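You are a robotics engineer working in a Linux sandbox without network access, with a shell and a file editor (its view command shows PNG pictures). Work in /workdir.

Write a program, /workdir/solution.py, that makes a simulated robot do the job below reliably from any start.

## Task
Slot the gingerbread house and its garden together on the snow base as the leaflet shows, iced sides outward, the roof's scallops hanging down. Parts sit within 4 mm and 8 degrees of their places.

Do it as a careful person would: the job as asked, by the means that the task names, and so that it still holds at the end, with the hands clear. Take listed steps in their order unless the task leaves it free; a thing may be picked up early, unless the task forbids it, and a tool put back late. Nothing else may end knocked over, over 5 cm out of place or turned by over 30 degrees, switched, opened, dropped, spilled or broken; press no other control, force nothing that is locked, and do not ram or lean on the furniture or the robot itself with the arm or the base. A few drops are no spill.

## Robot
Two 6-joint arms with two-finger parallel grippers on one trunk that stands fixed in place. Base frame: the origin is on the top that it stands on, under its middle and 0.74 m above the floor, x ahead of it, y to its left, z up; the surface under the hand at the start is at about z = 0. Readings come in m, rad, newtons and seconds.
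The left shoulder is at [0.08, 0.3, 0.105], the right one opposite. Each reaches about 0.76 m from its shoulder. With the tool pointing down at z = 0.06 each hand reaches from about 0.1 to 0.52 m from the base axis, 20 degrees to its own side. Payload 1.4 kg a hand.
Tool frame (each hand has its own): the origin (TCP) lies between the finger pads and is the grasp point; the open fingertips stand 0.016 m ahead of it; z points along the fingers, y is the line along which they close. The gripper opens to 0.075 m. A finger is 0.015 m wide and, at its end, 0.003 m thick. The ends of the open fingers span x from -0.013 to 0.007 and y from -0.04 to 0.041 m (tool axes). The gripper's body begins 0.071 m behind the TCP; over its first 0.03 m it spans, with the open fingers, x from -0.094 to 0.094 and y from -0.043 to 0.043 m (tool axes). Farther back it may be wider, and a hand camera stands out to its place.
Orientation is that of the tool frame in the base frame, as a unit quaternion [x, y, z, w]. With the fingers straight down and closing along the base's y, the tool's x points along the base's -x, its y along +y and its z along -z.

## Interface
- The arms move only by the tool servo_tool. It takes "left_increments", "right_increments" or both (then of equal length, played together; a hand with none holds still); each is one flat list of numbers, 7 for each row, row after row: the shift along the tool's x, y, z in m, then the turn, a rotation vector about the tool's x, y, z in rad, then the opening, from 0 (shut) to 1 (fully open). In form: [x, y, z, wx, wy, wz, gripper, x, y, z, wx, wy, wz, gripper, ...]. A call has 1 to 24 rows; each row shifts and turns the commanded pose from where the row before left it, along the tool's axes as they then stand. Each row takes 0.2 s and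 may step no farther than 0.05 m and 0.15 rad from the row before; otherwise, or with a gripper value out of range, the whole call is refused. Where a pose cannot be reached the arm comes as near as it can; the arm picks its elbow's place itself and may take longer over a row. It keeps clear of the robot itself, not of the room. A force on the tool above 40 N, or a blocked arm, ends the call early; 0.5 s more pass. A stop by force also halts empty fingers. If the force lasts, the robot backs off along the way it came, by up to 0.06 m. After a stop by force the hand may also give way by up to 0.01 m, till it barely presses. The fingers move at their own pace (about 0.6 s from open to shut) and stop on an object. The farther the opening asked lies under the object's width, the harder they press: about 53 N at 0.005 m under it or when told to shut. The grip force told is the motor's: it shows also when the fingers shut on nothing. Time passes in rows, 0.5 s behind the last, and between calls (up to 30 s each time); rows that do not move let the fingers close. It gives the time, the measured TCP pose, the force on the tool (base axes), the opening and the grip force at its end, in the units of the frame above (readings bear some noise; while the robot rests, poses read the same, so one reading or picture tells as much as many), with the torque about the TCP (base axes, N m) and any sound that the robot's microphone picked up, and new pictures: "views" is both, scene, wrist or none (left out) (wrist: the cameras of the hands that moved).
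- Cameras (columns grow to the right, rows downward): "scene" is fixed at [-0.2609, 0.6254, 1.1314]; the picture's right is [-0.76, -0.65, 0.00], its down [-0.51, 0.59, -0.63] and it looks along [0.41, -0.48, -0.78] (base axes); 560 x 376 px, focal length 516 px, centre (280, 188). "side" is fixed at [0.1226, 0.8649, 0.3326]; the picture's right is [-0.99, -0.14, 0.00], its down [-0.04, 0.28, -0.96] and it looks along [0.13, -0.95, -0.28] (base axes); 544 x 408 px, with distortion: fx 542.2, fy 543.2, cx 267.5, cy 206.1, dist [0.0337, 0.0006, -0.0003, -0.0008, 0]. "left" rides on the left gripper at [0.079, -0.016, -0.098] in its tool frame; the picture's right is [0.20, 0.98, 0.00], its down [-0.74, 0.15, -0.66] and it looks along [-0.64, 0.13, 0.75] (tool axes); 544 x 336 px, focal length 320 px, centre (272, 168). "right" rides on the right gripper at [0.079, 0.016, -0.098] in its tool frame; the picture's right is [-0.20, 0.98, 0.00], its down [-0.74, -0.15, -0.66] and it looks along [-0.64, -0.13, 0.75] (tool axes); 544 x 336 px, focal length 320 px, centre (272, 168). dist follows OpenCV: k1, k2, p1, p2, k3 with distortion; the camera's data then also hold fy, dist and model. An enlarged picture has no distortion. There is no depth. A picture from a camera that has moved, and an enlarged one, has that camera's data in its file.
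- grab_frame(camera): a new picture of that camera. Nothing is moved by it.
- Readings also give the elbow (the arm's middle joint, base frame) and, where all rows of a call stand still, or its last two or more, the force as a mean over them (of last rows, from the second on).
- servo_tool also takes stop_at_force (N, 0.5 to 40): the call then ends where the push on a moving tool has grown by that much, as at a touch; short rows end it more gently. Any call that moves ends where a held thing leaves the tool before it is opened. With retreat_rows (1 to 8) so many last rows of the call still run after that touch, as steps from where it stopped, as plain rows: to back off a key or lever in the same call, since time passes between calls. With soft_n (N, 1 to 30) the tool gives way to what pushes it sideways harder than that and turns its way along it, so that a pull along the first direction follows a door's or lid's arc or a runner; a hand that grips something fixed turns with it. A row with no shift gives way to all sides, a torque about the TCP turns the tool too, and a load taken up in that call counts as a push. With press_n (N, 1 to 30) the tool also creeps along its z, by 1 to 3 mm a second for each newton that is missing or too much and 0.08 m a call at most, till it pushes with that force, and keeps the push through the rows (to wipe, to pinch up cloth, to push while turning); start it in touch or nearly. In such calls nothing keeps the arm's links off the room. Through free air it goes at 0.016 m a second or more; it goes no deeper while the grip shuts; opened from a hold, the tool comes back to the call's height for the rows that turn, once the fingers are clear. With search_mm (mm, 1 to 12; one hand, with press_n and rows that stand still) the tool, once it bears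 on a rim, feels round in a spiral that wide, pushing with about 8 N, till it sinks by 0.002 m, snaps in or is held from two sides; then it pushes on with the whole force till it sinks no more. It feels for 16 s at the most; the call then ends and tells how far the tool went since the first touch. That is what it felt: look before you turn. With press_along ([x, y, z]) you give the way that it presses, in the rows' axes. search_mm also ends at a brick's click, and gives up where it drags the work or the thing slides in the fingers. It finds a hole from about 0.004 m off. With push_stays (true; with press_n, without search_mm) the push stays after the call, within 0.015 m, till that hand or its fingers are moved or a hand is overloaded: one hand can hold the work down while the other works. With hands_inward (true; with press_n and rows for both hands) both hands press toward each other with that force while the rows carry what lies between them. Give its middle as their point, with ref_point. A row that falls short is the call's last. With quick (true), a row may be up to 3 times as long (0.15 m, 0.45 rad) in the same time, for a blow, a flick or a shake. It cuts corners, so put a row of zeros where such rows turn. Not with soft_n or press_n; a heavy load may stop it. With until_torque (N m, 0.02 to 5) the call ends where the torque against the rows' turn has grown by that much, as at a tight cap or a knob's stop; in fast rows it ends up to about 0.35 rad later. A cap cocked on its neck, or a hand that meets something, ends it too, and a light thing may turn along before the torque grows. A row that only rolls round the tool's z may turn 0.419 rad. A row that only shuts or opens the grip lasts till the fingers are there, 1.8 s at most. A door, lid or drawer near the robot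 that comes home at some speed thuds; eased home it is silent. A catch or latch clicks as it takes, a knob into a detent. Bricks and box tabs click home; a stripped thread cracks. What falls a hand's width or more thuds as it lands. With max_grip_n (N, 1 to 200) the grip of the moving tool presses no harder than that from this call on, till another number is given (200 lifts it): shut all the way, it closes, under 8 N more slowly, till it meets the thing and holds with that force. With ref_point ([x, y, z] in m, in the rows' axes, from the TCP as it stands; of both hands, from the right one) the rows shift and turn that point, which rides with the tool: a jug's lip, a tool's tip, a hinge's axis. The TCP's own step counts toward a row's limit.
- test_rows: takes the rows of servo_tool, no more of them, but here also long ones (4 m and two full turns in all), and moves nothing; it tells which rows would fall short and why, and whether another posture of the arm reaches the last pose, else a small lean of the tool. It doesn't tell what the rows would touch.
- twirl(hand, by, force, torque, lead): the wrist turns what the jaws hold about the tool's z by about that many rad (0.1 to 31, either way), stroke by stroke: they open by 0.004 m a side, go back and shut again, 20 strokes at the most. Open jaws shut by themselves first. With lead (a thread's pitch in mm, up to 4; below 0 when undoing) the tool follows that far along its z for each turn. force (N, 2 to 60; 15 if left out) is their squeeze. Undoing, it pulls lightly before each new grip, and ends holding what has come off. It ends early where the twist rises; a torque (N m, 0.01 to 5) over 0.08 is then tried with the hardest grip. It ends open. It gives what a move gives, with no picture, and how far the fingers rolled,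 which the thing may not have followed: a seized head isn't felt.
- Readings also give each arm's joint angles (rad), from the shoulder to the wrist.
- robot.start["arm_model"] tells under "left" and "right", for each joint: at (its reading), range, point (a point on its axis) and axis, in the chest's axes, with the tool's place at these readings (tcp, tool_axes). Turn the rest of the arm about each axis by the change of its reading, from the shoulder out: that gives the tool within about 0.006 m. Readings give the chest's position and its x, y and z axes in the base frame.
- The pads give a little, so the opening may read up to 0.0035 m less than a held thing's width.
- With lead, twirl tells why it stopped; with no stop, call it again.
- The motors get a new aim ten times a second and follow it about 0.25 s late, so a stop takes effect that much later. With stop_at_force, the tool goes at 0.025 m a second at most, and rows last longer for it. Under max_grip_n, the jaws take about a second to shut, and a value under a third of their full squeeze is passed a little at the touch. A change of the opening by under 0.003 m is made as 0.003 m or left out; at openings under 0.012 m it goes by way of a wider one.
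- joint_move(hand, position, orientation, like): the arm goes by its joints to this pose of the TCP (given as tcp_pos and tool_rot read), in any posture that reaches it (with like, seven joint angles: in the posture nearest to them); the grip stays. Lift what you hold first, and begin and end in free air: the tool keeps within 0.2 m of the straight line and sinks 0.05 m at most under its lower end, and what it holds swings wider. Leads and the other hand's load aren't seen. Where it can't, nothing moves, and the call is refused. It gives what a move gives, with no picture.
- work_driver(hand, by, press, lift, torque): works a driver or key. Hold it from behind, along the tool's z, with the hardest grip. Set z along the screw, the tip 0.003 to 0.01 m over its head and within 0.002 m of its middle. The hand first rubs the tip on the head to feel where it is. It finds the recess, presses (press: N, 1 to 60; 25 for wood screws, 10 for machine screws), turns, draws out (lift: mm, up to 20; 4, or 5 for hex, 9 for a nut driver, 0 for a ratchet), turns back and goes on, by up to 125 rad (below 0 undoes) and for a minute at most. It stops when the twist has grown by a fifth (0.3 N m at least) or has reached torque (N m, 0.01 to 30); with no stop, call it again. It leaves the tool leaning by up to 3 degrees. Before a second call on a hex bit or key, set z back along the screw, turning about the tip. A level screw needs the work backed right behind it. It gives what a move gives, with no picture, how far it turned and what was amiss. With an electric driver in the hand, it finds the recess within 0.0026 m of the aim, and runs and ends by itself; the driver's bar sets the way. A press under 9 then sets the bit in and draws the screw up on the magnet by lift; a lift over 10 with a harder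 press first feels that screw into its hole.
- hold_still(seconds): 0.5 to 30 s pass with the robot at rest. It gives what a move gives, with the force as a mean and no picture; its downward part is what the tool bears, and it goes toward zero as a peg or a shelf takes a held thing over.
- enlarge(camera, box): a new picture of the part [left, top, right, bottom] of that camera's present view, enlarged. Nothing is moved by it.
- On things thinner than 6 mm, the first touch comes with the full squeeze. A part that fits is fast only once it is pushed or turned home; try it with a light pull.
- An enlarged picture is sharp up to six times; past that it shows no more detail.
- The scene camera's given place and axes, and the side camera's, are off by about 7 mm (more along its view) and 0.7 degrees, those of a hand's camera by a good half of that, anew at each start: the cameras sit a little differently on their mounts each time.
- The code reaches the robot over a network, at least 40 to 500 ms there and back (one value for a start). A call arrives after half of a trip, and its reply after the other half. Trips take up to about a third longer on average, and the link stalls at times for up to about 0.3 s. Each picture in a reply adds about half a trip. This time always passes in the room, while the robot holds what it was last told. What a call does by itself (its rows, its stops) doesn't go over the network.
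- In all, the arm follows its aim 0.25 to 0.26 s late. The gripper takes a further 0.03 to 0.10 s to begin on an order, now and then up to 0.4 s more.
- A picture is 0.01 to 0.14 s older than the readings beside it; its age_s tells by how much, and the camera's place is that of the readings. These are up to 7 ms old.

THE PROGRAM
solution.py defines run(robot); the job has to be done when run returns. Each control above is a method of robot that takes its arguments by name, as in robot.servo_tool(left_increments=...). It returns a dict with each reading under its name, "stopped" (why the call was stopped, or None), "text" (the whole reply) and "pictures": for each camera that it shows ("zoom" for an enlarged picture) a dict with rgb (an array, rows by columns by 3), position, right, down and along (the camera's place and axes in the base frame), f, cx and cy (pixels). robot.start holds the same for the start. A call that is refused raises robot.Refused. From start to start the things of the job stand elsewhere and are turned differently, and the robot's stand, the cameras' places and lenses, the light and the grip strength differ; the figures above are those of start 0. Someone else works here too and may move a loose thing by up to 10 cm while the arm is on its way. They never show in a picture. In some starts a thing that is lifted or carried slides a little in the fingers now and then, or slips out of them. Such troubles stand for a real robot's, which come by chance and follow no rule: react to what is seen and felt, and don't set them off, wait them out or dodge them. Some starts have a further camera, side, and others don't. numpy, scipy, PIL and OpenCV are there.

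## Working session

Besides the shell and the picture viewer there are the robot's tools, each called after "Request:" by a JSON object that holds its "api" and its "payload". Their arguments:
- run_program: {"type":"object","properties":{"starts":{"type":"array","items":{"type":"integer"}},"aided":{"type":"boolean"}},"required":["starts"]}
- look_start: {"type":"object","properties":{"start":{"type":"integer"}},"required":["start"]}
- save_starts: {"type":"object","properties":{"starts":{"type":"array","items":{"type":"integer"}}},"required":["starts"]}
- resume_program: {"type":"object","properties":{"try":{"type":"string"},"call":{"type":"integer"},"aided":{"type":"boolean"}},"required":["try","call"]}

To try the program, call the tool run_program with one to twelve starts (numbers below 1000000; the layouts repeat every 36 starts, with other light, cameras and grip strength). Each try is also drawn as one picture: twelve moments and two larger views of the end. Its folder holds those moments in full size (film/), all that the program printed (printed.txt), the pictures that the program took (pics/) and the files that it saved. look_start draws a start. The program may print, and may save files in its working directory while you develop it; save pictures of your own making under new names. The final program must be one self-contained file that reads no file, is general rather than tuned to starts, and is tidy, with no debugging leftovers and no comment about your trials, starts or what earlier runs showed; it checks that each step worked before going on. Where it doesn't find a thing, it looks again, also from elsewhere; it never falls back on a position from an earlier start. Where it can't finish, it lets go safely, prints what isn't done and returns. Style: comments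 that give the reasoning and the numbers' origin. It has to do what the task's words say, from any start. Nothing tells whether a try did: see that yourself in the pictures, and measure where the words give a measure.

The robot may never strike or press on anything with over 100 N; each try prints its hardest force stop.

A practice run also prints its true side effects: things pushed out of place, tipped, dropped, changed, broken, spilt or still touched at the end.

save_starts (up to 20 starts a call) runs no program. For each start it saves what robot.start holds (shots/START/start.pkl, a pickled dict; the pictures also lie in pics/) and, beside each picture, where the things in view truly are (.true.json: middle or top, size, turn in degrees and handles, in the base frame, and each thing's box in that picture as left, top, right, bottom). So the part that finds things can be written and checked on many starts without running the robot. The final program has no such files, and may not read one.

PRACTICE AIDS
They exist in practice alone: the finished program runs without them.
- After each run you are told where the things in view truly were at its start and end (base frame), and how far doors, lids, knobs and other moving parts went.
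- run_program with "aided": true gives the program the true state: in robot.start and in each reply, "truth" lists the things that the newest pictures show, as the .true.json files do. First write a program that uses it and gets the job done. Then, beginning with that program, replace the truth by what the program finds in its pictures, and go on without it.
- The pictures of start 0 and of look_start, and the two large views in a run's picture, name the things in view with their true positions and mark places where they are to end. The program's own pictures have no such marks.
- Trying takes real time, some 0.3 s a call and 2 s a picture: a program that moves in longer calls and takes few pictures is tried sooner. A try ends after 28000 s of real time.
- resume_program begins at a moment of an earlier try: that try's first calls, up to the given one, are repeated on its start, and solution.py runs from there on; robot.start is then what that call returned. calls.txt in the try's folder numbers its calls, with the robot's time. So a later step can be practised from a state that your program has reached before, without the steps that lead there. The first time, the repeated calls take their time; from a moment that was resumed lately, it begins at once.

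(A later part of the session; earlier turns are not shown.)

```bash
cd /workdir; grep -E "TRIAL|REPLY|Trace|Error" runs/036_start4/log.txt | cut -c1-520; grep -A1 "fit " runs/036_start4/log.txt | grep wall | sed 's/.*wall/wall/; s/sd \[[^]]*\]//' | head -26
```

```text
[75 36] TRIAL (-0.8 -1.0 z6.4 y-1 m1.66) a9(1.0 -0.8 z6.3 y-0 m0.22) seen(1.2 -0.4 z6.0 y-0 m0.50) a1(0.9 -0.7 z6.0 y0 m0.11) dip(-0.4 0.2 z-6.7 y0 m0.95)[ 1.1 32.3  1.1 -4.7 -1.2 -0.2] seen (-0.4 0.1 z-6.7 y-2 m1.16) [17.9 19.3 14. ]
[92 65] TRIAL (-0.6 -0.1 z5.7 y-1 m1.50) a7(0.6 -0.7 z5.2 y0 m0.13) seen(0.8 -0.7 z5.5 y2 m0.21) a0(0.8 -0.7 z5.5 y2 m0.21) dip(-0.6 -0.0 z-2.5 y1 m0.43)[-0.7 19.5  3.4 -3.2 -2.1 -1.2] seen (-0.6 -0.2 z-2.6 y-1 m0.67) [13.2 19.3 14. ]
[111 100] TRIAL (-0.5 1.3 z3.6 y2 m2.19) a6(0.4 -0.6 z3.5 y1 m0.24) seen(0.4 -0.2 z3.8 y3 m0.44) a3(0.2 -0.4 z3.8 y-4 m0.37) dip(-0.6 -0.4 z-2.7 y-4 m1.10)[-2.9 17.1  1.  -3.2 -3.4 -0.4] seen (-1.1 -0.4 z-3.1 y-5 m1.36) [13.2 22.8 17.3]
[125 123] TRIAL (2.1 0.4 z6.0 y0 m1.70) a4(1.1 -0.7 z6.0 y-1 m0.30) seen(0.8 -0.7 z6.5 y-0 m0.12) a0(0.8 -0.7 z6.5 y-0 m0.12) dip(-0.9 0.4 z-3.4 y-0 m0.38)[-2.4 25.1  1.9 -1.1 -1.3  0.1] seen (-0.9 0.3 z-3.4 y-1 m0.44) [12.5 22.5 17.3]
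[145 158] TRIAL (-2.6 -0.7 z3.1 y0 m3.07) a6(0.4 -0.3 z3.4 y1 m0.19) seen(0.4 0.1 z3.5 y3 m0.73) a4(0.3 -0.2 z3.5 y-1 m0.33) dip(-0.8 0.4 z-6.8 y-1 m0.62)[ 1.1 27.   0.5 -3.3 -1.4 -0.1] seen (-0.8 0.1 z-6.8 y-3 m1.13) [ 9.1 23.  18.7]
[171 206] TRIAL (-2.1 -0.1 z4.0 y0 m2.67) a8(0.3 -0.3 z3.9 y0 m0.36) seen(0.5 -0.2 z4.0 y2 m0.45) a8(0.7 -0.6 z4.2 y-1 m0.20) dip(-0.7 0.2 z-4.4 y-0 m0.40)[ 1.2 22.   1.4 -1.2 -1.2  0.8] seen (-0.7 -0.0 z-4.5 y-2 m0.78) [11.8 23.6 18.4]
[185 231] TRIAL (-3.3 -0.2 z6.2 y-2 m4.17) a7(0.9 -0.8 z6.3 y-1 m0.20) seen(1.1 -0.7 z6.3 y0 m0.27) a0(1.1 -0.7 z6.3 y0 m0.27) dip(-0.6 0.2 z-5.1 y1 m0.54)[ 1.6 29.7  0.4 -1.2 -1.7  1.4] seen (-0.6 0.1 z-5.2 y-1 m0.69) [12.9 23.9 18.4]
[204 265] TRIAL (-3.1 0.2 z3.4 y1 m3.71) a4(0.5 -0.2 z3.5 y0 m0.25) seen(0.6 0.2 z3.7 y3 m0.84) a5(0.4 -0.6 z3.7 y0 m0.20) dip(-0.3 -0.1 z-2.3 y0 m0.38)[-0.1 15.9  0.3 -1.6 -0.3 -0.2] seen (-0.4 -0.2 z-2.4 y0 m0.49) [11.  22.8 17.1]
[222 299] TRIAL (-1.6 0.2 z5.7 y-1 m2.49) a10(-0.2 -0.1 z5.4 y0 m1.10) seen(-0.2 0.1 z5.5 y2 m1.29) a1(0.5 -0.4 z5.6 y1 m0.39) dip(-0.1 0.3 z-6.1 y2 m1.05)[-1.6 30.6  0.2 -5.1 -0.   0. ] seen (-0.6 0.1 z-6.1 y-1 m0.91) [11.9 24.4 17.1]
[246 347] TRIAL (-0.1 0.3 z4.8 y-1 m1.22) a10(0.3 -0.0 z4.7 y-1 m0.72) seen(0.4 0.3 z4.7 y0 m0.88) a5(0.6 -0.6 z4.9 y-0 m0.07) dip(-0.6 0.2 z-4.9 y-0 m0.52)[-0.3 24.9  0.8 -2.1 -1.2  0. ] seen (-0.6 -0.1 z-5.0 y-1 m0.85) [11.8 25.4 17.1]
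[257 371] TRIAL (-1.8 1.8 z5.3 y1 m3.51) a2(0.7 -1.0 z5.5 y-0 m0.37) seen(0.8 -1.0 z5.5 y-0 m0.37) a0(0.8 -1.0 z5.5 y-0 m0.37) dip(-0.5 -0.2 z-5.0 y0 m0.87)[ 1.4 27.   0.8 -2.2 -1.  -0. ] seen (-0.6 -0.2 z-5.0 y-0 m0.90) [12.4 25.2 17.1]
[275 413] TRIAL (-1.5 -1.0 z5.2 y-1 m2.25) a5(0.6 -0.4 z5.2 y1 m0.34) seen(0.5 -0.2 z5.2 y3 m0.69) a4(1.0 -0.7 z5.4 y-1 m0.25) dip(-0.6 0.5 z-4.7 y-1 m0.23)[ 2.6 26.2  0.7 -0.4 -0.1 -0.5] seen (-0.5 0.3 z-4.8 y-3 m0.59) [11.1 24.  17.1]
wall 497 0.85 at [390.8  71.4  38.6] [ -0.6   0.4 -90.3]  seat d[ 0.3 -0.  -0.7 -0.9 -4.   0.9]
wall 529 0.78 at [395.9  70.5  33.2] [  0.3   0.2 -89.9]  seat d[-0.1  0.1  0.3 -1.1 -0.8  0.4]
wall 452 0.70 at [394.4  70.6  21. ] [ -1.1   0.9 -90.1]  seat d[ 0.1  0.   0.   2.4 -1.4  1.7]
wall 535 0.73 at [395.5  69.7  33. ] [  0.2  -0.1 -89.9]  seat d[-0.  -0.  -0.1  1.1 -3.1 -1.7]
wall 455 0.69 at [394.4  70.1  25.1] [ -0.9   0.4 -90. ]  seat d[-0.  -0.   0.1  3.   1.5  1.1]
wall 536 0.74 at [395.1  70.2  31.2] [ -0.2   0.2 -89.8]  seat d[ 0.   0.1 -0.1 -3.8 -0.4 -1.2]
wall 440 0.71 at [394.2  69.9  24.3] [ -1.6   0.6 -90.3]  seat d[-0.1  0.   0.4  0.8 10.5  1. ]
wall 531 0.79 at [395.6  69.7  33.9] [ -0.3  -0.2 -90. ]  seat d[-0.  -0.1 -0.5 -1.3  2.7 -0.5]
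wall 462 0.69 at [394.2  70.4  24.6] [ -1.4   0.4 -90.1]  seat d[ 0.   0.   0.1  2.1 -0.2  0.7]
wall 534 0.72 at [395.4  70.6  30.8] [  0.2   0.8 -89.8]  seat d[-0.   0.  -0.1 -4.4 -0.5 -0.8]
wall 459 0.68 at [394.4  70.6  19.8] [ -1.    1.2 -90.2]  seat d[ 0.  -0.   0.1  5.  -0.6  1.3]
wall 529 0.65 at [395.5  70.1  31.4] [  0.1   0.3 -89.8]  seat d[-0.  -0.   0.  -1.5 -2.9 -1. ]
wall 459 0.70 at [394.4  70.2  23.2] [ -0.9   0.7 -90.1]  seat d[ 0.  -0.   0.   3.8 -0.5  0.8]
wall 530 0.77 at [396.1  69.8  33.7] [  0.6   0.1 -90. ]  seat d[-0.   0.   0.  -1.8 -2.7 -0.9]
wall 453 0.70 at [394.4  70.3  22.3] [ -0.8   0.8 -90.1]  seat d[ 0.   0.   0.   2.7 -0.9  1.2]
wall 530 0.72 at [395.3  70.5  30.9] [  0.2   0.6 -89.9]  seat d[ 0.   0.  -0.1 -5.9 -2.4 -1.2]
wall 458 0.68 at [394.4  70.1  25.3] [ -0.7   0.8 -90. ]  seat d[-0.1 -0.   0.1  1.4  4.3 -0.2]
wall 536 0.69 at [394.5  70.4  32.5] [  0.1   0.4 -89.9]  seat d[ 0.   0.  -0.1 -2.2 -1.1 -0.9]
wall 452 0.72 at [394.3  70.3  21.5] [ -1.4   1.  -90. ]  seat d[-0.1 -0.   0.   3.2  7.2  1.5]
wall 532 0.66 at [395.2  70.5  31.8] [ -0.1   0.1 -90. ]  seat d[-0.   0.  -0.  -3.6 -1.7 -0.5]
wall 461 0.68 at [394.3  70.4  22.5] [ -1.1   0.5 -90.1]  seat d[ 0.  -0.   0.1  3.2 -0.5  0.7]
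wall 538 0.70 at [395.7  69.5  32.5] [ -0.   -0.5 -90. ]  seat d[-0.   0.  -0.1  1.5 -1.7 -0.2]
wall 438 0.70 at [394.4  70.3  22.3] [ -1.3   0.3 -90. ]  seat d[0.  0.  0.1 0.4 0.8 0.2]
wall 535 0.68 at [395.1  70.4  32.4] [  0.1   0.2 -89.8]  seat d[ 0.1  0.  -0.1 -2.2  1.1 -1.1]
wall 462 0.68 at [394.6  70.4  22.8] [ -0.9   0.8 -90.1]  seat d[-0.1 -0.   0.1  2.4 -1.8  1.3]
```

```bash
cd /workdir; wc -l dev/*.py; cat dev/kin.py dev/shape.py
```

```text
  253 dev/arm.py
   14 dev/build.py
   41 dev/cal.py
    9 dev/calp.py
  179 dev/cell.py
   76 dev/dbg.py
  120 dev/job.py
  111 dev/kin.py
  122 dev/model.py
   20 dev/off.py
  145 dev/plan.py
    8 dev/sh.py
  195 dev/shape.py
   12 dev/t.py
   16 dev/tc.py
   49 dev/v.py
  317 dev/vision.py
   21 dev/x.py
 1708 total
import cv2
import numpy as np
from scipy.spatial.transform import Rotation as Rot
#--
# ---------------------------------------------------------------------------------------------------------------
# Poses (4 x 4 matrices, also in stacks) and the arm's kinematics. The link lengths are those of arm_model.
# ---------------------------------------------------------------------------------------------------------------
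SIDE = {'left': 1, 'right': -1}
DOWN = np.diag([-1.0, 1.0, -1.0, 1.0])  # the tool pointing down and closing along y
LOW = np.array([-2.583, -1.536, 0.035, -1.536, 0.035, -2.059])
HIGH = np.array([3.019, 2.059, 3.054, 1.536, 3.107, 2.059])
UPPER_ARM, FOREARM, WRIST, HAND = 0.264, np.array([0.245, 0, 0.06]), 0.074, np.array([-0.044, 0, -0.1663])


def shift(x, y=None, z=None):
    p = np.asarray(x if y is None else (x, y, z), float)
    T = np.tile(np.eye(4), p.shape[:-1] + (1, 1))
    T[..., :3, 3] = p
    return T


def turn(axis, angle):
    """A turn about x (0), y (1) or z (2)."""
    T = np.tile(np.eye(4), np.shape(angle) + (1, 1))
    i, j = (axis + 1) % 3, (axis + 2) % 3
    T[..., i, i] = T[..., j, j] = np.cos(angle)
    T[..., j, i] = np.sin(angle)
    T[..., i, j] = -T[..., j, i]
    return T


def pose(R, p=(0, 0, 0)):
    T = shift(p)
    T[:3, :3] = R
    return T


def inv(T):
    out = np.array(T)
    out[..., :3, :3] = np.swapaxes(T[..., :3, :3], -1, -2)
    out[..., :3, 3:] = -out[..., :3, :3] @ T[..., :3, 3:]
    return out


def move(T, points):
    moved = np.asarray(points, float) @ np.swapaxes(T[..., :3, :3], -1, -2)
    return moved + (T[..., :3, 3] if np.ndim(points) == 1 else T[..., None, :3, 3])


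def screw(v):
    """The pose for a shift v[:3] and a rotation vector v[3:]."""
    return pose(cv2.Rodrigues(np.array(v[3:], float))[0], v[:3])


def twist(T):
    return np.concatenate([T[:3, 3], Rot.from_matrix(T[:3, :3]).as_rotvec()])


def adjoint(T):
    R = T[:3, :3]
    return np.block([[R, np.cross(T[:3, 3], R.T).T], [np.zeros((3, 3)), R]])


def about(point, T):
    """The turn T, made about a point."""
    return shift(point) @ T @ shift(-np.asarray(point))


def between(A, B, count):
    """Poses after A up to B, on a straight line and turning evenly."""
    step = twist(inv(A) @ B)
    return np.array([A @ screw(step * k / count) for k in range(1, count + 1)])


def links(hand, q):
    """The frames of the six joints and of the tool, in the robot's frame."""
    s, q = SIDE[hand], np.moveaxis(np.asarray(q, float), -1, 0)
    frames = [shift(0.06, 0.3 * s, 0.105) @ turn(2, -s * q[0])]
    for step in (shift(0.02, 0, 0) @ turn(1, q[1]), shift(0, 0, UPPER_ARM) @ turn(1, q[2] - np.pi / 2),
                 shift(FOREARM) @ turn(1, q[3] - np.pi / 2), shift(0, 0, -WRIST) @ turn(0, s * (q[4] - np.pi / 2)),
                 turn(2, s * q[5]), shift(HAND) @ DOWN):
        frames.append(frames[-1] @ step)
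    return np.stack(frames, -3)


def joint_axes(hand, frames):
    s = SIDE[hand]
    return frames[range(6), :3, (2, 1, 1, 1, 0, 2)] * np.array([-s, 1, 1, 1, s, s])[:, None]


def inverse_kinematics(hand, T):
    """Joint angles for tool poses in the robot's frame, with the elbow up; nan where the arm is too short."""
    s, R = SIDE[hand], (T @ DOWN)[..., :3, :3]
    wrist = T[..., :3, 3] - R @ HAND - (0.06, 0.3 * s, 0.105)
    azimuth = np.arctan2(wrist[..., 1], wrist[..., 0])
    M = turn(2, -azimuth)[..., :3, :3] @ R
    pitch, roll = np.arctan2(M[..., 0, 2], M[..., 2, 2]), np.arctan2(M[..., 1, 0], M[..., 1, 1])
    out = np.hypot(wrist[..., 0], wrist[..., 1]) - 0.02 + WRIST * np.sin(pitch)
    up = wrist[..., 2] + WRIST * np.cos(pitch)
    reach = np.hypot(out, up)
    cosine = (reach ** 2 + UPPER_ARM ** 2 - FOREARM @ FOREARM) / (2 * reach * UPPER_ARM)
    q2 = np.arctan2(out, up) - np.arccos(np.where(np.abs(cosine) <= 1, cosine, np.nan))
    q3 = np.arctan2(FOREARM[2], FOREARM[0]) + np.pi / 2 - q2 - np.arctan2(up - UPPER_ARM * np.cos(q2), out - UPPER_ARM * np.sin(q2))
    return np.stack([-s * azimuth, q2, q3, pitch + np.pi - q2 - q3,
                     np.pi / 2 - s * np.arcsin(np.clip(M[..., 1, 2], -1, 1)), s * roll], -1)


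def slack(q):
    """How far the joints are from their nearest stop. A nearly straight elbow counts as one, as it is weak."""
    room = np.minimum((np.minimum(q - LOW, HIGH - q)).min(-1), q[..., 2] - 0.55)
    return np.nan_to_num(room, nan=-1.0)
from kin import *
#--
# Colours (sRGB, as seen in good light) by which the two sides of an edge are told apart.
COLOURS = dict(ginger=(165, 88, 45), icing=(240, 228, 215), snow=(245, 232, 220), rim=(165, 185, 200), dot=(135, 85, 75),
               wood=(215, 165, 105), mat=(130, 150, 175), table=(180, 160, 145), red=(185, 30, 35), cocoa=(85, 40, 28),
               green=(85, 140, 45), hollow=(90, 82, 74), finger=(62, 54, 52), paper=(225, 200, 185), unknown=(0, 0, 0))
MATERIALS = list(COLOURS)
LOG_COLOUR = np.log(np.array([COLOURS[m] for m in MATERIALS]) + 12.0)
UNKNOWN = MATERIALS.index('unknown')
SHARP, OUTLINE, INNER = range(3)  # an edge shows while either of its two faces is in sight, just one, or both


def rect(x0, x1, y0, y1):
    return np.array([(x0, y0), (x1, y0), (x1, y1), (x0, y1)], float)


def circle(x, y, r, n=12, a0=0.0, a1=None):
    a = a0 + np.arange(n) * 2 * np.pi / n if a1 is None else np.linspace(a0, a1, n)
    return np.c_[x + r * np.cos(a), y + r * np.sin(a)]


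def mirrored(half):
    """An outline from its right half, which runs from the foot to the top."""
    half = np.array(half, float)
    return np.vstack([half, [(-x, y) for x, y in half[::-1] if x > 0]])


def area(loop):
    return 0.5 * np.sum(loop[:, 0] * np.roll(loop[:, 1], -1) - loop[:, 1] * np.roll(loop[:, 0], -1))


def normals(loop):
    side = np.roll(loop, -1, 0) - loop
    return side[:, ::-1] * (1, -1) / np.linalg.norm(side, axis=1)[:, None]


def inset(loop, distance):
    after = normals(loop)
    before = np.roll(after, 1, 0)
    return loop - distance * (before + after) / (1 + (before * after).sum(1))[:, None]


def outside(loop, points):
    """The distance of points from an outline; below zero inside it."""
    side = np.roll(loop, -1, 0) - loop
    x, y = points[:, :1] - loop[:, 0], points[:, 1:] - loop[:, 1]
    share = np.clip((x * side[:, 0] + y * side[:, 1]) / (side ** 2).sum(1), 0, 1)
    crossings = ((y < 0) != (y < side[:, 1])) & ((x * side[:, 1] < y * side[:, 0]) == (side[:, 1] > 0))
    return np.hypot(x - share * side[:, 0], y - share * side[:, 1]).min(1) * (1 - 2 * (crossings.sum(1) % 2))


def trapezoids(loops):
    """Cuts an outline with holes into convex four-sided pieces, counter-clockwise."""
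    a = np.vstack(loops)
    b = np.vstack([np.roll(loop, -1, 0) for loop in loops])
    levels = np.unique(np.round(a[:, 1], 6))
    spans = {}
    for y0, y1 in zip(levels, levels[1:]):
        mid = (y0 + y1) / 2
        cut = np.nonzero((a[:, 1] < mid) != (b[:, 1] < mid))[0]
        cut = cut[np.argsort(a[cut, 0] + (mid - a[cut, 1]) / (b[cut, 1] - a[cut, 1]) * (b[cut, 0] - a[cut, 0]))]
        for pair in zip(cut[::2], cut[1::2]):
            runs = spans.setdefault(pair, [])
            if runs and runs[-1][1] == y0:
                runs[-1][1] = y1
            else:
                runs.append([y0, y1])

    def at(k, y):
        return a[k, 0] + (y - a[k, 1]) / (b[k, 1] - a[k, 1]) * (b[k, 0] - a[k, 0]), y
    return [np.array([at(i, y0), at(j, y0), at(j, y1), at(i, y1)]) for (i, j), runs in spans.items() for y0, y1 in runs]


class Shape:
    """Convex faces (for rays), edges (for fitting) and solids (for distances). Built in mm, kept in m."""

    def __init__(self):
        self.quads, self.materials, self.edges, self.sides, self.kinds, self.solids = [], [], [], [], [], []

    def face(self, corners, material):
        self.quads.append(np.array(corners, float) / 1000)
        self.materials.append(MATERIALS.index(material))

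    def edge(self, a, b, n1, n2, kind=SHARP):
        """An edge between faces with the normals n1 and n2."""
        self.edges.append(np.array([a, b], float) / 1000)
        self.sides.append([n1, n2])
        self.kinds.append(kind)

    def prism(self, loops, z0, z1, material, frame=np.eye(3), inside=None, edges=True, bevel=0.0):
        """The outline loops[0] less the holes loops[1:], from z0 to z1 along the frame's third axis."""
        loops = [np.array(loop, float) for loop in loops]
        loops = [loop if (area(loop) > 0) == (k == 0) else loop[::-1] for k, loop in enumerate(loops)]
        self.solids.append((loops[0] / 1000, z0 / 1000, z1 / 1000, frame))

        def lift(points, z):
            return np.c_[points, np.full(len(points), z)] @ frame.T
        for piece in trapezoids([inset(loop, bevel) for loop in loops]):
            self.face(lift(piece, z1), material)
            self.face(lift(piece[::-1], z0), material)
        for k, loop in enumerate(loops):
            out, up = lift(normals(loop), 0), frame[:, 2]
            low, high = lift(loop, z0 + bevel), lift(loop, z1 - bevel)
            bottom, top = lift(inset(loop, bevel), z0), lift(inset(loop, bevel), z1)
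            for i in range(len(loop)):
                j = (i + 1) % len(loop)
                for a, b in ((bottom, low), (low, high), (high, top)) if bevel else ((low, high),):
                    self.face([a[i], a[j], b[j], b[i]], inside if k and inside else material)
                if not edges:
                    continue
                self.edge(low[j], high[j], out[i], out[j], OUTLINE if out[i] @ out[j] > 0.8 else SHARP)
                for rim, cap, normal in ((low, bottom, -up), (high, top, up)):
                    self.edge((rim[i] + cap[i]) / 2, (rim[j] + cap[j]) / 2, normal, out[i], INNER if bevel else SHARP)
                    if bevel:
                        self.edge(rim[i], rim[j], out[i], (normal + out[i]) / 2 ** 0.5, OUTLINE)
                        self.edge(cap[i], cap[j], normal, (normal + out[i]) / 2 ** 0.5, OUTLINE)
        return self

    def box(self, x0, x1, y0, y1, z0, z1, material, edges=True):
        return self.prism([rect(x0, x1, y0, y1)], z0, z1, material, edges=edges)

    def loft(self, rings, material, crease=0.6):
        """A body through counter-clockwise rings that go up along z. Faces whose normals' product is over `crease` blend."""
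        n = len(rings[0])
        outs = [np.tile((0.0, 0.0, -1.0), (n, 1))]
        for low, high in zip(rings, rings[1:]):
            out = np.cross(np.roll(low + high, -1, 0) - low - high, high - low)
            outs.append(out / np.linalg.norm(out, axis=1)[:, None])
        outs.append(-outs[0])
        for k, ring in enumerate(rings):
            for i in range(n):
                j = (i + 1) % n
                if k or crease > -1:
                    self.edge(ring[i], ring[j], outs[k][i], outs[k + 1][i],
                              OUTLINE if outs[k][i] @ outs[k + 1][i] > crease else SHARP)
                if k:
                    self.face([rings[k - 1][i], rings[k - 1][j], ring[j], ring[i]], material)
                    self.edge(rings[k - 1][j], ring[j], outs[k][i], outs[k][j], OUTLINE)
        for ring in (rings[0][::-1], rings[-1]):
            for i in range(0, n, 2):
                self.face([ring.mean(0), ring[i], ring[i + 1], ring[(i + 2) % n]], material)
        return self

    def lathe(self, profile, material, n=16):
        """A round body about z from (radius, z) pairs that go upward."""
        self.solids.append((circle(0, 0, max(r for r, z in profile) / 1000, 12), 0, profile[-1][1] / 1000, np.eye(3)))
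        return self.loft([np.c_[circle(0, 0, r, n), np.full(n, z)] for r, z in profile], material)

    def patch(self, loop, z, material, frame=np.eye(3)):
        """A flat mark on a face."""
        corners = np.c_[loop, np.full(len(loop), z)] @ frame.T
        for piece in trapezoids([loop]):
            self.face(np.c_[piece, np.full(4, z)] @ frame.T, material)
        for a, b in zip(corners, np.roll(corners, -1, 0)):
            self.edge(a, b, frame[:, 2], frame[:, 2])
        return self

    def line(self, points, z, width, material, frame=np.eye(3), edges=True):
        """A piped or printed line on a face; it is fitted along its middle."""
        points = np.c_[points, np.full(len(points), z)] @ frame.T
            side = np.cross(frame[:, 2], b - a)
            side *= width / 2 / np.linalg.norm(side)
            self.face([a - side, b - side, b + side, a + side], material)
            if edges:
                self.edge(a, b, frame[:, 2], frame[:, 2])
        return self

    def done(self):
        self.quads, self.materials = np.array(self.quads), np.array(self.materials)
        self.edges, self.sides = np.reshape(self.edges, (-1, 2, 3)), np.reshape(self.sides, (-1, 2, 3))
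        self.kinds = np.array(self.kinds, int)
        out = np.cross(self.quads[:, 2] - self.quads[:, 0], self.quads[:, 3] - self.quads[:, 1])
        self.normals = out / np.maximum(np.linalg.norm(out, axis=1), 1e-15)[:, None]
        self.corners = np.unique(self.quads.reshape(-1, 3).round(5), axis=0)
        self.low, self.high = self.corners.min(0), self.corners.max(0)
        self.middle = (self.low + self.high) / 2
        return self

    def skin(self, spacing=0.007):
        """Points all over the surface, the corners among them."""
        grid = np.stack(np.meshgrid(*(np.linspace(a, b, int((b - a) / spacing) + 2) for a, b in zip(self.low, self.high))), -1)
        grid = grid.reshape(-1, 3)
        points = np.vstack([self.edges[:, 0], self.edges.mean(1), grid[self.distance(grid, 0.001) < 1e-5]])
        return points[np.unique(np.floor(points / spacing + 0.5), axis=0, return_index=True)[1]]

    def distance(self, points, within):
        """How far the points lie outside the solids; exact up to `within`, which may differ from point to point."""
        result = np.full(len(points), np.inf)
        for loop, z0, z1, frame in self.solids:
            p = points @ frame
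            near = (np.maximum(np.r_[loop.min(0), z0] - p, p - np.r_[loop.max(0), z1]).max(1) < within).nonzero()[0]
            flat = np.maximum(outside(loop, p[near, :2]), 0)
            result[near] = np.minimum(result[near], np.hypot(flat, np.maximum(np.maximum(z0 - p[near, 2], p[near, 2] - z1), 0)))
        return result
```

```bash
cd /workdir; cat dev/vision.py
```

```text
from shape import *
#--
class Thing:
    """A shape at a pose in the kit's frame. A rough thing only hides others; its edges are not fitted."""

    def __init__(self, name, shape, T=None, rough=False):
        self.name, self.shape, self.rough = name, shape, rough
        self.T = np.eye(4) if T is None else T


class View:
    """A picture. Its camera sits at `eye` on the thing `mount`."""

    def __init__(self, picture, mount, eye=np.eye(4)):
        self.mount, self.eye, self.rgb = mount, eye, picture['rgb']
        self.f, self.c = picture['f'], np.array([picture['cx'], picture['cy']]) - 0.5
        self.size = np.array(self.rgb.shape[1::-1])
        if picture.get('dist') is not None:
            lens = np.array([[self.f, 0, self.c[0]], [0, picture.get('fy', self.f), self.c[1]], [0, 0, 1]])
            self.rgb = cv2.undistort(self.rgb, lens, np.array(picture['dist']), None, lens * [[1] * 3, [1, self.f / lens[1, 1], 1], [1] * 3])
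        self.log = np.log(self.rgb.astype(np.float32) + 12)

    @property
    def T(self):
        return self.mount.T @ self.eye

    def project(self, points):
        p = move(inv(self.T), points)
        return p[..., :2] / np.maximum(p[..., 2:], 1e-4) * self.f + self.c, p[..., 2]

    def rays(self, pixels):
        d = np.concatenate([(pixels - self.c) / self.f, np.ones_like(pixels[..., :1])], -1)
        return d @ self.T[:3, :3].T

    def sample(self, pixels, blur=0.0):
        image = cv2.GaussianBlur(self.log, (0, 0), blur) if blur else self.log
        return cv2.remap(image, pixels.astype(np.float32), None, cv2.INTER_LINEAR, borderMode=cv2.BORDER_REPLICATE)


def camera_pose(picture):
    return pose(Rot.from_matrix(np.array([picture['right'], picture['down'], picture['along']]).T).as_matrix(),
                picture['position'])


class Caster:
    """Tells for any pixels of a view which thing is seen there, how far off and in about what colour."""

    def __init__(self, view, things):
        self.view = view
        eye = inv(view.T)
        quads, colours, owners, unknown = [], [], [], []
        for k, thing in enumerate(things):
            shape = thing.shape
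            up = shape.normals @ thing.T[2, :3]
            quads.append(move(eye @ thing.T, shape.quads))
            # The light comes from above: upright faces get about 0.6 of the brightness of level ones.
            colours.append(LOG_COLOUR[shape.materials] + np.log(0.6 + 0.4 * np.sqrt(np.maximum(up, 0)) + 0.15 * np.minimum(up, 0))[:, None])
            owners.append(np.full(len(up), k))
            unknown.append(shape.materials == UNKNOWN)
        q = np.concatenate(quads)
        normal = np.cross(q[:, 2] - q[:, 0], q[:, 3] - q[:, 1])
        offset = np.einsum('ij,ij->i', normal, q[:, 0])
        ahead = q[..., 2] > 1e-3
        px = q[..., :2] / np.maximum(q[..., 2:], 1e-3) * view.f + view.c
        low = np.where(ahead.all(1)[:, None], px.min(1), -1e9)
        high = np.where(ahead.all(1)[:, None], px.max(1), 1e9)
        keep = (offset < -1e-14) & ahead.any(1) & (high > -20).all(1) & (low < view.size + 20).all(1)
        q, self.low, self.high = q[keep], low[keep], high[keep]
        self.planes = np.concatenate([np.cross(np.roll(q, -1, 1), q), (normal[keep] / offset[keep, None])[:, None]], 1)
        self.colours = np.vstack([np.concatenate(colours)[keep], LOG_COLOUR[MATERIALS.index('table')]])
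        self.owners = np.append(np.concatenate(owners)[keep], -1)
        self.unknown = np.append(np.concatenate(unknown)[keep], False)

    def cast(self, pixels):
        """Face (-1 for none) and depth for each pixel. Pixels are taken tile by tile, with the faces near the tile."""
        flat = pixels.reshape(-1, 2)
        rays = np.c_[(flat - self.view.c) / self.view.f, np.ones(len(flat))]
        face, depth = np.full(len(flat), -1), np.full(len(flat), 9.0)
        tile = (np.floor(flat / 40) @ (1, 1000)).astype(int)
        order = np.argsort(tile, kind='stable')
        for group in np.split(order, np.nonzero(np.diff(tile[order]))[0] + 1) if len(flat) else []:
            near = np.nonzero((self.high >= flat[group].min(0)).all(1) & (self.low <= flat[group].max(0)).all(1))[0]
            if len(near):
                d = (self.planes[near].reshape(-1, 3) @ rays[group].T).reshape(len(near), 5, -1)
                nearness = np.where(d[:, :4].min(1) >= -1e-13, d[:, 4], 0)
                best, value = nearness.argmax(0), nearness.max(0)
                face[group] = np.where(value > 0, near[best], -1)
                depth[group] = 1 / np.maximum(value, 1 / 9)
        return face.reshape(pixels.shape[:-1]), depth.reshape(pixels.shape[:-1])

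    def render(self, step=1):
        grid = np.stack(np.meshgrid(*(np.arange(n // step) * step + (step - 1) / 2 for n in self.view.size)), -1)
        return self.cast(grid)[0]


class Probes:
    """Points on the visible edges. Across each, the colours that the model predicts are slid along the picture's;
    `score` holds how well they agree at each offset. Comparing logarithms less their mean drops light and colour cast."""
    STEP, HALF = 0.5, 7

    def __init__(self, view, things, reach, scale=1.0, dense=(), most=500):
        self.view, self.scale = view, scale
        caster = Caster(view, things)
        points, along, owner = self.edge_points(view, things, scale, dense)
        px, z = view.project(points)
        keep = (z > 0.02) & (px > 4 * scale).all(1) & (px < view.size - 1 - 4 * scale).all(1)
        points, along, owner, px, z = points[keep], along[keep], owner[keep], px[keep], z[keep]
        tangent = view.project(points + 1e-4 * along)[0] - px
        normal = tangent[:, ::-1] * (1, -1) / np.maximum(np.linalg.norm(tangent, axis=1), 1e-12)[:, None]
        depth = caster.cast(px[:, None] + normal[:, None] * np.array([-0.02, 0.02])[:, None])[1]
        seen = np.nonzero(depth.min(1) > z - 0.0012)[0]
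        special = np.isin(owner[seen], [k for k, thing in enumerate(things) if thing in dense])
        seen = np.concatenate([part[np.linspace(0, len(part) - 1, min(most, len(part))).astype(int)]
                               for part in (seen[special], seen[~special])])
        points, owner, px, normal = points[seen], owner[seen], px[seen], normal[seen]

        fine = (np.arange(-2 * self.HALF - 5, 2 * self.HALF + 5) + 0.5) * self.STEP * scale / 2
        faces = caster.cast(px[:, None] + normal[:, None] * fine[:, None])[0]
        blur = np.exp(-0.5 * ((fine - np.arange(-self.HALF, self.HALF + 1)[:, None] * self.STEP * scale) / (0.75 * scale)) ** 2)
        # Light is blurred before the camera's gamma of 2.2, so the brighter side of an edge spreads.
        template = np.log((blur / blur.sum(1)[:, None]) @ np.exp(2.2 * caster.colours[faces])) / 2.2
        template = self.emphasise(template - template.mean(1, keepdims=True))
        strength = np.sqrt((template ** 2).sum(2).mean(1))
        keep = (strength > 0.03) & ~caster.unknown[faces].any(1)
        self.owner, self.px, self.normal = owner[keep], px[keep], normal[keep]
        template, strength = template[keep], strength[keep]
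        self.things = things
        self.local = points[keep]
        for k in np.unique(self.owner):
            self.local[self.owner == k] = move(inv(things[k].T), self.local[self.owner == k])

        self.count = int(np.ceil(reach / (self.STEP * scale)))
        self.offsets = np.arange(-self.count, self.count + 1) * self.STEP * scale
        self.score = np.zeros((len(self.px), len(self.offsets)))
        if len(self.px):
            s = np.arange(-self.count - self.HALF, self.count + self.HALF + 1) * self.STEP * scale
            line = self.px[:, None] + self.normal[:, None] * s[:, None]
            aside = self.normal[:, None, ::-1] * (1, -1) * scale
            seen = sum(view.sample(line + k * aside, 0.5 * scale if scale > 1 else 0) for k in (-1, 0, 1)) / 3
            window = np.lib.stride_tricks.sliding_window_view(self.emphasise(seen), 2 * self.HALF + 1, axis=1)
            window = window - window.mean(3, keepdims=True)
            norms = [np.sqrt((part ** 2).sum(2).mean(1))[:, None] + 1e-9 for part in (template[..., :1], template[..., 1:])]
            products = np.einsum('ndcw,nwc->ndc', window, template) / window.shape[3]
            bright, hue = products[..., 0] / norms[0], products[..., 1:].sum(2) / norms[1]
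            # A shadow may turn the step in brightness round. That is forgiven where the hue tells the sides apart, but
            # then the hue's step has to be there. An edge far fainter than the model's, or than the grain, counts little.
            hued = np.minimum(norms[1] / 0.15, 1)
            energy = (window ** 2).sum(2).mean(2) - hued * np.minimum(bright, 0) ** 2 + (0.02 + 0.2 * strength[:, None]) ** 2
            self.score = np.hypot(np.maximum(bright, 0), np.maximum(hue, 0)) / np.sqrt(energy)
            self.score *= 1 - 0.6 * hued * np.clip(1 - 2 * hue / norms[1], 0, 1)

    @staticmethod
    def emphasise(log_rgb):
        """Brightness and two axes of hue. Shade changes brightness more than hue, so brightness gets half the weight."""
        return log_rgb @ np.array([[0.29, 0.71, 0.41], [0.29, 0, -0.82], [0.29, -0.71, 0.41]])

    @staticmethod
    def edge_points(view, things, scale, dense):
        points, along, owner = [np.zeros((0, 3))], [np.zeros((0, 3))], [np.zeros(0, int)]
        for k, thing in enumerate(things):
            shape = thing.shape
            if thing.rough or not len(shape.edges):
                continue
            sight = move(inv(thing.T), view.T[:3, 3]) - shape.edges.mean(1)
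            distance = np.linalg.norm(sight, axis=1)
            facing = np.einsum('esk,ek->es', shape.sides, sight) / distance[:, None]
            flat = np.einsum('ek,ek->e', shape.sides[:, 0], shape.sides[:, 1]) > 0.999
            shown = np.choose(shape.kinds, [facing.max(1) > np.where(flat, 0.25, 0.01), facing.prod(1) < 0, facing.min(1) > 0.2])
            a, d = shape.edges[shown, 0], np.diff(shape.edges[shown], axis=1)[:, 0]
            length = np.linalg.norm(np.cross(d, sight[shown]), axis=1) / distance[shown] ** 2 * view.f
            n = np.where(length > 2 * scale, np.ceil(length / ((3 if thing in dense else 6) * scale)), 0).astype(int)
            edge = np.repeat(np.arange(len(n)), n)
            share = (np.arange(n.sum()) - np.repeat(np.cumsum(n) - n, n) + 0.5) / n[edge]
            points.append(move(thing.T, a[edge] + share[:, None] * d[edge]))
            along.append(d[edge] / np.linalg.norm(d[edge], axis=1)[:, None] @ thing.T[:3, :3].T)
            owner.append(np.full(len(edge), k))
        return np.concatenate(points), np.concatenate(along), np.concatenate(owner)

    def linearise(self, free):
        """Where the points now lie along their lines, and how that changes with a small move of each free thing."""
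        world = np.empty_like(self.local)
        for k in np.unique(self.owner):
            world[self.owner == k] = move(self.things[k].T, self.local[self.owner == k])
        view = self.view
        px, z = view.project(world)
        gradient = np.c_[self.normal * view.f, -np.einsum('ij,ij->i', self.normal, px - view.c)] / z[:, None]
        gradient = gradient @ view.T[:3, :3].T
        J = np.zeros((len(px), 6 * len(free)))
        for k, thing in enumerate(free):
            rows = np.ones(len(px), bool) if thing is view.mount else \
                self.owner == (self.things.index(thing) if thing in self.things else -1)
            g = gradient[rows] @ thing.T[:3, :3] * (-1 if thing is view.mount else 1)
            J[rows, 6 * k:6 * k + 6] = np.c_[g, np.cross(move(inv(thing.T), world[rows]), g)]
        return np.einsum('ij,ij->i', self.normal, px - self.px), J

    def peaks(self, at, spread):
        """For each point the best match near `at`: its offset and its score."""
        s = self.score
        is_peak = np.zeros(s.shape, bool)
        is_peak[:, 1:-1] = (s[:, 1:-1] >= s[:, :-2]) & (s[:, 1:-1] > s[:, 2:])
        merit = is_peak * s ** 4 / (1 + ((self.offsets - at[:, None]) / spread) ** 2)
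        best = np.clip(merit.argmax(1), 1, s.shape[1] - 2)
        rows = np.arange(len(s))
        a, b, c = s[rows, best - 1], s[rows, best], s[rows, best + 1]
        shift = np.clip(0.5 * (a - c) / np.minimum(a - 2 * b + c, -1e-9), -0.5, 0.5)
        return self.offsets[best] + shift * self.STEP * self.scale, b * is_peak[rows, best]


class Tie:
    """What is known beforehand: `thing` lies at T in the frame of `base` (None: the kit's), give or take
    `spread` (m and rad, along and about the axes of the frame `about`, given in the thing's own)."""

    def __init__(self, thing, base, T, spread, about=np.eye(4)):
        self.thing, self.base, self.T, self.about = thing, base, T, about
        self.weight = np.diag(1 / np.array(spread)) if np.ndim(spread) == 1 else np.linalg.inv(np.linalg.cholesky(spread))

    def linearise(self, free):
        expected = (self.T if self.base is None else self.base.T @ self.T) @ self.about
        frame = self.thing.T @ self.about
        J = np.zeros((6, 6 * len(free)))
        for k, thing in enumerate(free):
            if thing is self.thing or thing is self.base:
                J[:, 6 * k:6 * k + 6] = adjoint(inv(frame) @ thing.T) * (1 if thing is self.thing else -1)
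        return self.weight @ twist(inv(expected) @ frame), self.weight @ J


class Fit:
    """Moves the free things and cameras till the model's edges lie on the pictures' edges.
    `scenes` pairs each view with the things that it may show."""

    def __init__(self, scenes, free, ties):
        self.scenes, self.free, self.ties = scenes, free, ties
        self.random = np.random.default_rng(0)
        self.probes, self.covariance = [], None

    def prior(self):
        terms = [tie.linearise(self.free) for tie in self.ties]
        return np.concatenate([t[0] for t in terms]), np.vstack([t[1] for t in terms])

    def step(self, change):
        for k, thing in enumerate(self.free):
            thing.T = thing.T @ screw(change[6 * k:6 * k + 6])

    def probe(self, reaches):
        self.probes = [Probes(view, things, max(reach, 5), max(1.0, reach / 12), self.free)
                       for (view, things), reach in zip(self.scenes, reaches)]

    def search(self, rounds=5, tries=600):
        """Draws poses from the prior and narrows in on those whose edges score best, to get past false minima."""
        r, P = self.prior()
        covariance = np.linalg.inv(P.T @ P)
        lines = [(p, *p.linearise(self.free)) for p in self.probes if len(p.px)]
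        mean = np.zeros(len(covariance))
        best = mean
        for k in range(rounds):
            draws = mean + self.random.standard_normal((tries, len(mean))) @ np.linalg.cholesky(covariance).T
            draws[0] = best
            total = -1.5 * ((r + draws @ P.T) ** 2).sum(1)
            for p, at, J in lines:
                width = max(1, 2 * (rounds - k) - 1)
                table = cv2.blur(cv2.dilate(p.score ** 4, np.ones((1, width))), (width, 1))
                index = np.clip(np.rint((at + draws @ J.T) / (p.STEP * p.scale)).astype(int) + p.count, 0, 2 * p.count)
                total += table[np.arange(len(at)), index].sum(1)
            elite = draws[np.argsort(-total)[:tries // 15]]
            best, mean = elite[0], elite.mean(0)
            covariance = 0.15 * covariance + np.cov(elite.T)
        self.step(best)

    def descend(self, spreads):
        for spread in spreads:
            r, P = self.prior()
            H, g = P.T @ P, P.T @ r
            for p in self.probes:
                if len(p.px):
                    at, J = p.linearise(self.free)
                    found, score = p.peaks(at, spread * p.scale)
                    # Neighbouring points share their errors, so each counts as good to a whole pixel only.
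                    w = score ** 4 / (1 + ((found - at) / (spread * p.scale)) ** 2) ** 2 / p.scale ** 2
                    H += J.T @ (J * w[:, None])
                    g += J.T @ (w * (at - found))
            self.covariance = np.linalg.inv(H)
            self.step(-self.covariance @ g)

    def run(self):
        """Goes from coarse to fine, beginning with as many pixels as the ties leave the edges free to be off."""
        self.probe(np.zeros(len(self.scenes)))
        P = self.prior()[1]
        covariance = np.linalg.inv(P.T @ P)
        slopes = [p.linearise(self.free)[1] for p in self.probes]
        reaches = np.array([np.percentile(np.sqrt(np.sum(J @ covariance * J, 1)), 90) if len(J) else 0 for J in slopes])
        reaches = np.minimum(2.5 * reaches, 60)
        while reaches.max() > 6:
            self.probe(reaches)
            self.search()
            self.descend((2.5, 2, 1.5, 1.2))
            reaches /= 2.5
            if reaches.max() <= 6:
                self.probe(reaches)
        self.descend((2, 1.5, 1, 0.8, 0.7, 0.7))
        return self

    def support(self, thing=None, view=None):
        """How many points on the thing (None: on all that is not free) are in sight, and what share lies on an edge."""
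        good = []
        for p in self.probes:
            if len(p.px) and view in (None, p.view):
                at = p.linearise([])[0]
                found, score = p.peaks(at, 1.0)
                mine = np.array([t is thing if thing else t not in self.free for t in p.things])[p.owner]
                good.append(((score > 0.65) & (np.abs(found - at) < 1.2))[mine])
        good = np.concatenate(good) if good else np.zeros(0)
        return len(good), float(good.mean()) if len(good) else 0.0

    def spread(self, thing, base=None):
        """The covariance of a thing's pose, or of its pose as seen from `base`."""
        J = Tie(thing, base, np.eye(4), np.ones(6)).linearise(self.free)[1]
        return J @ self.covariance @ J.T
```

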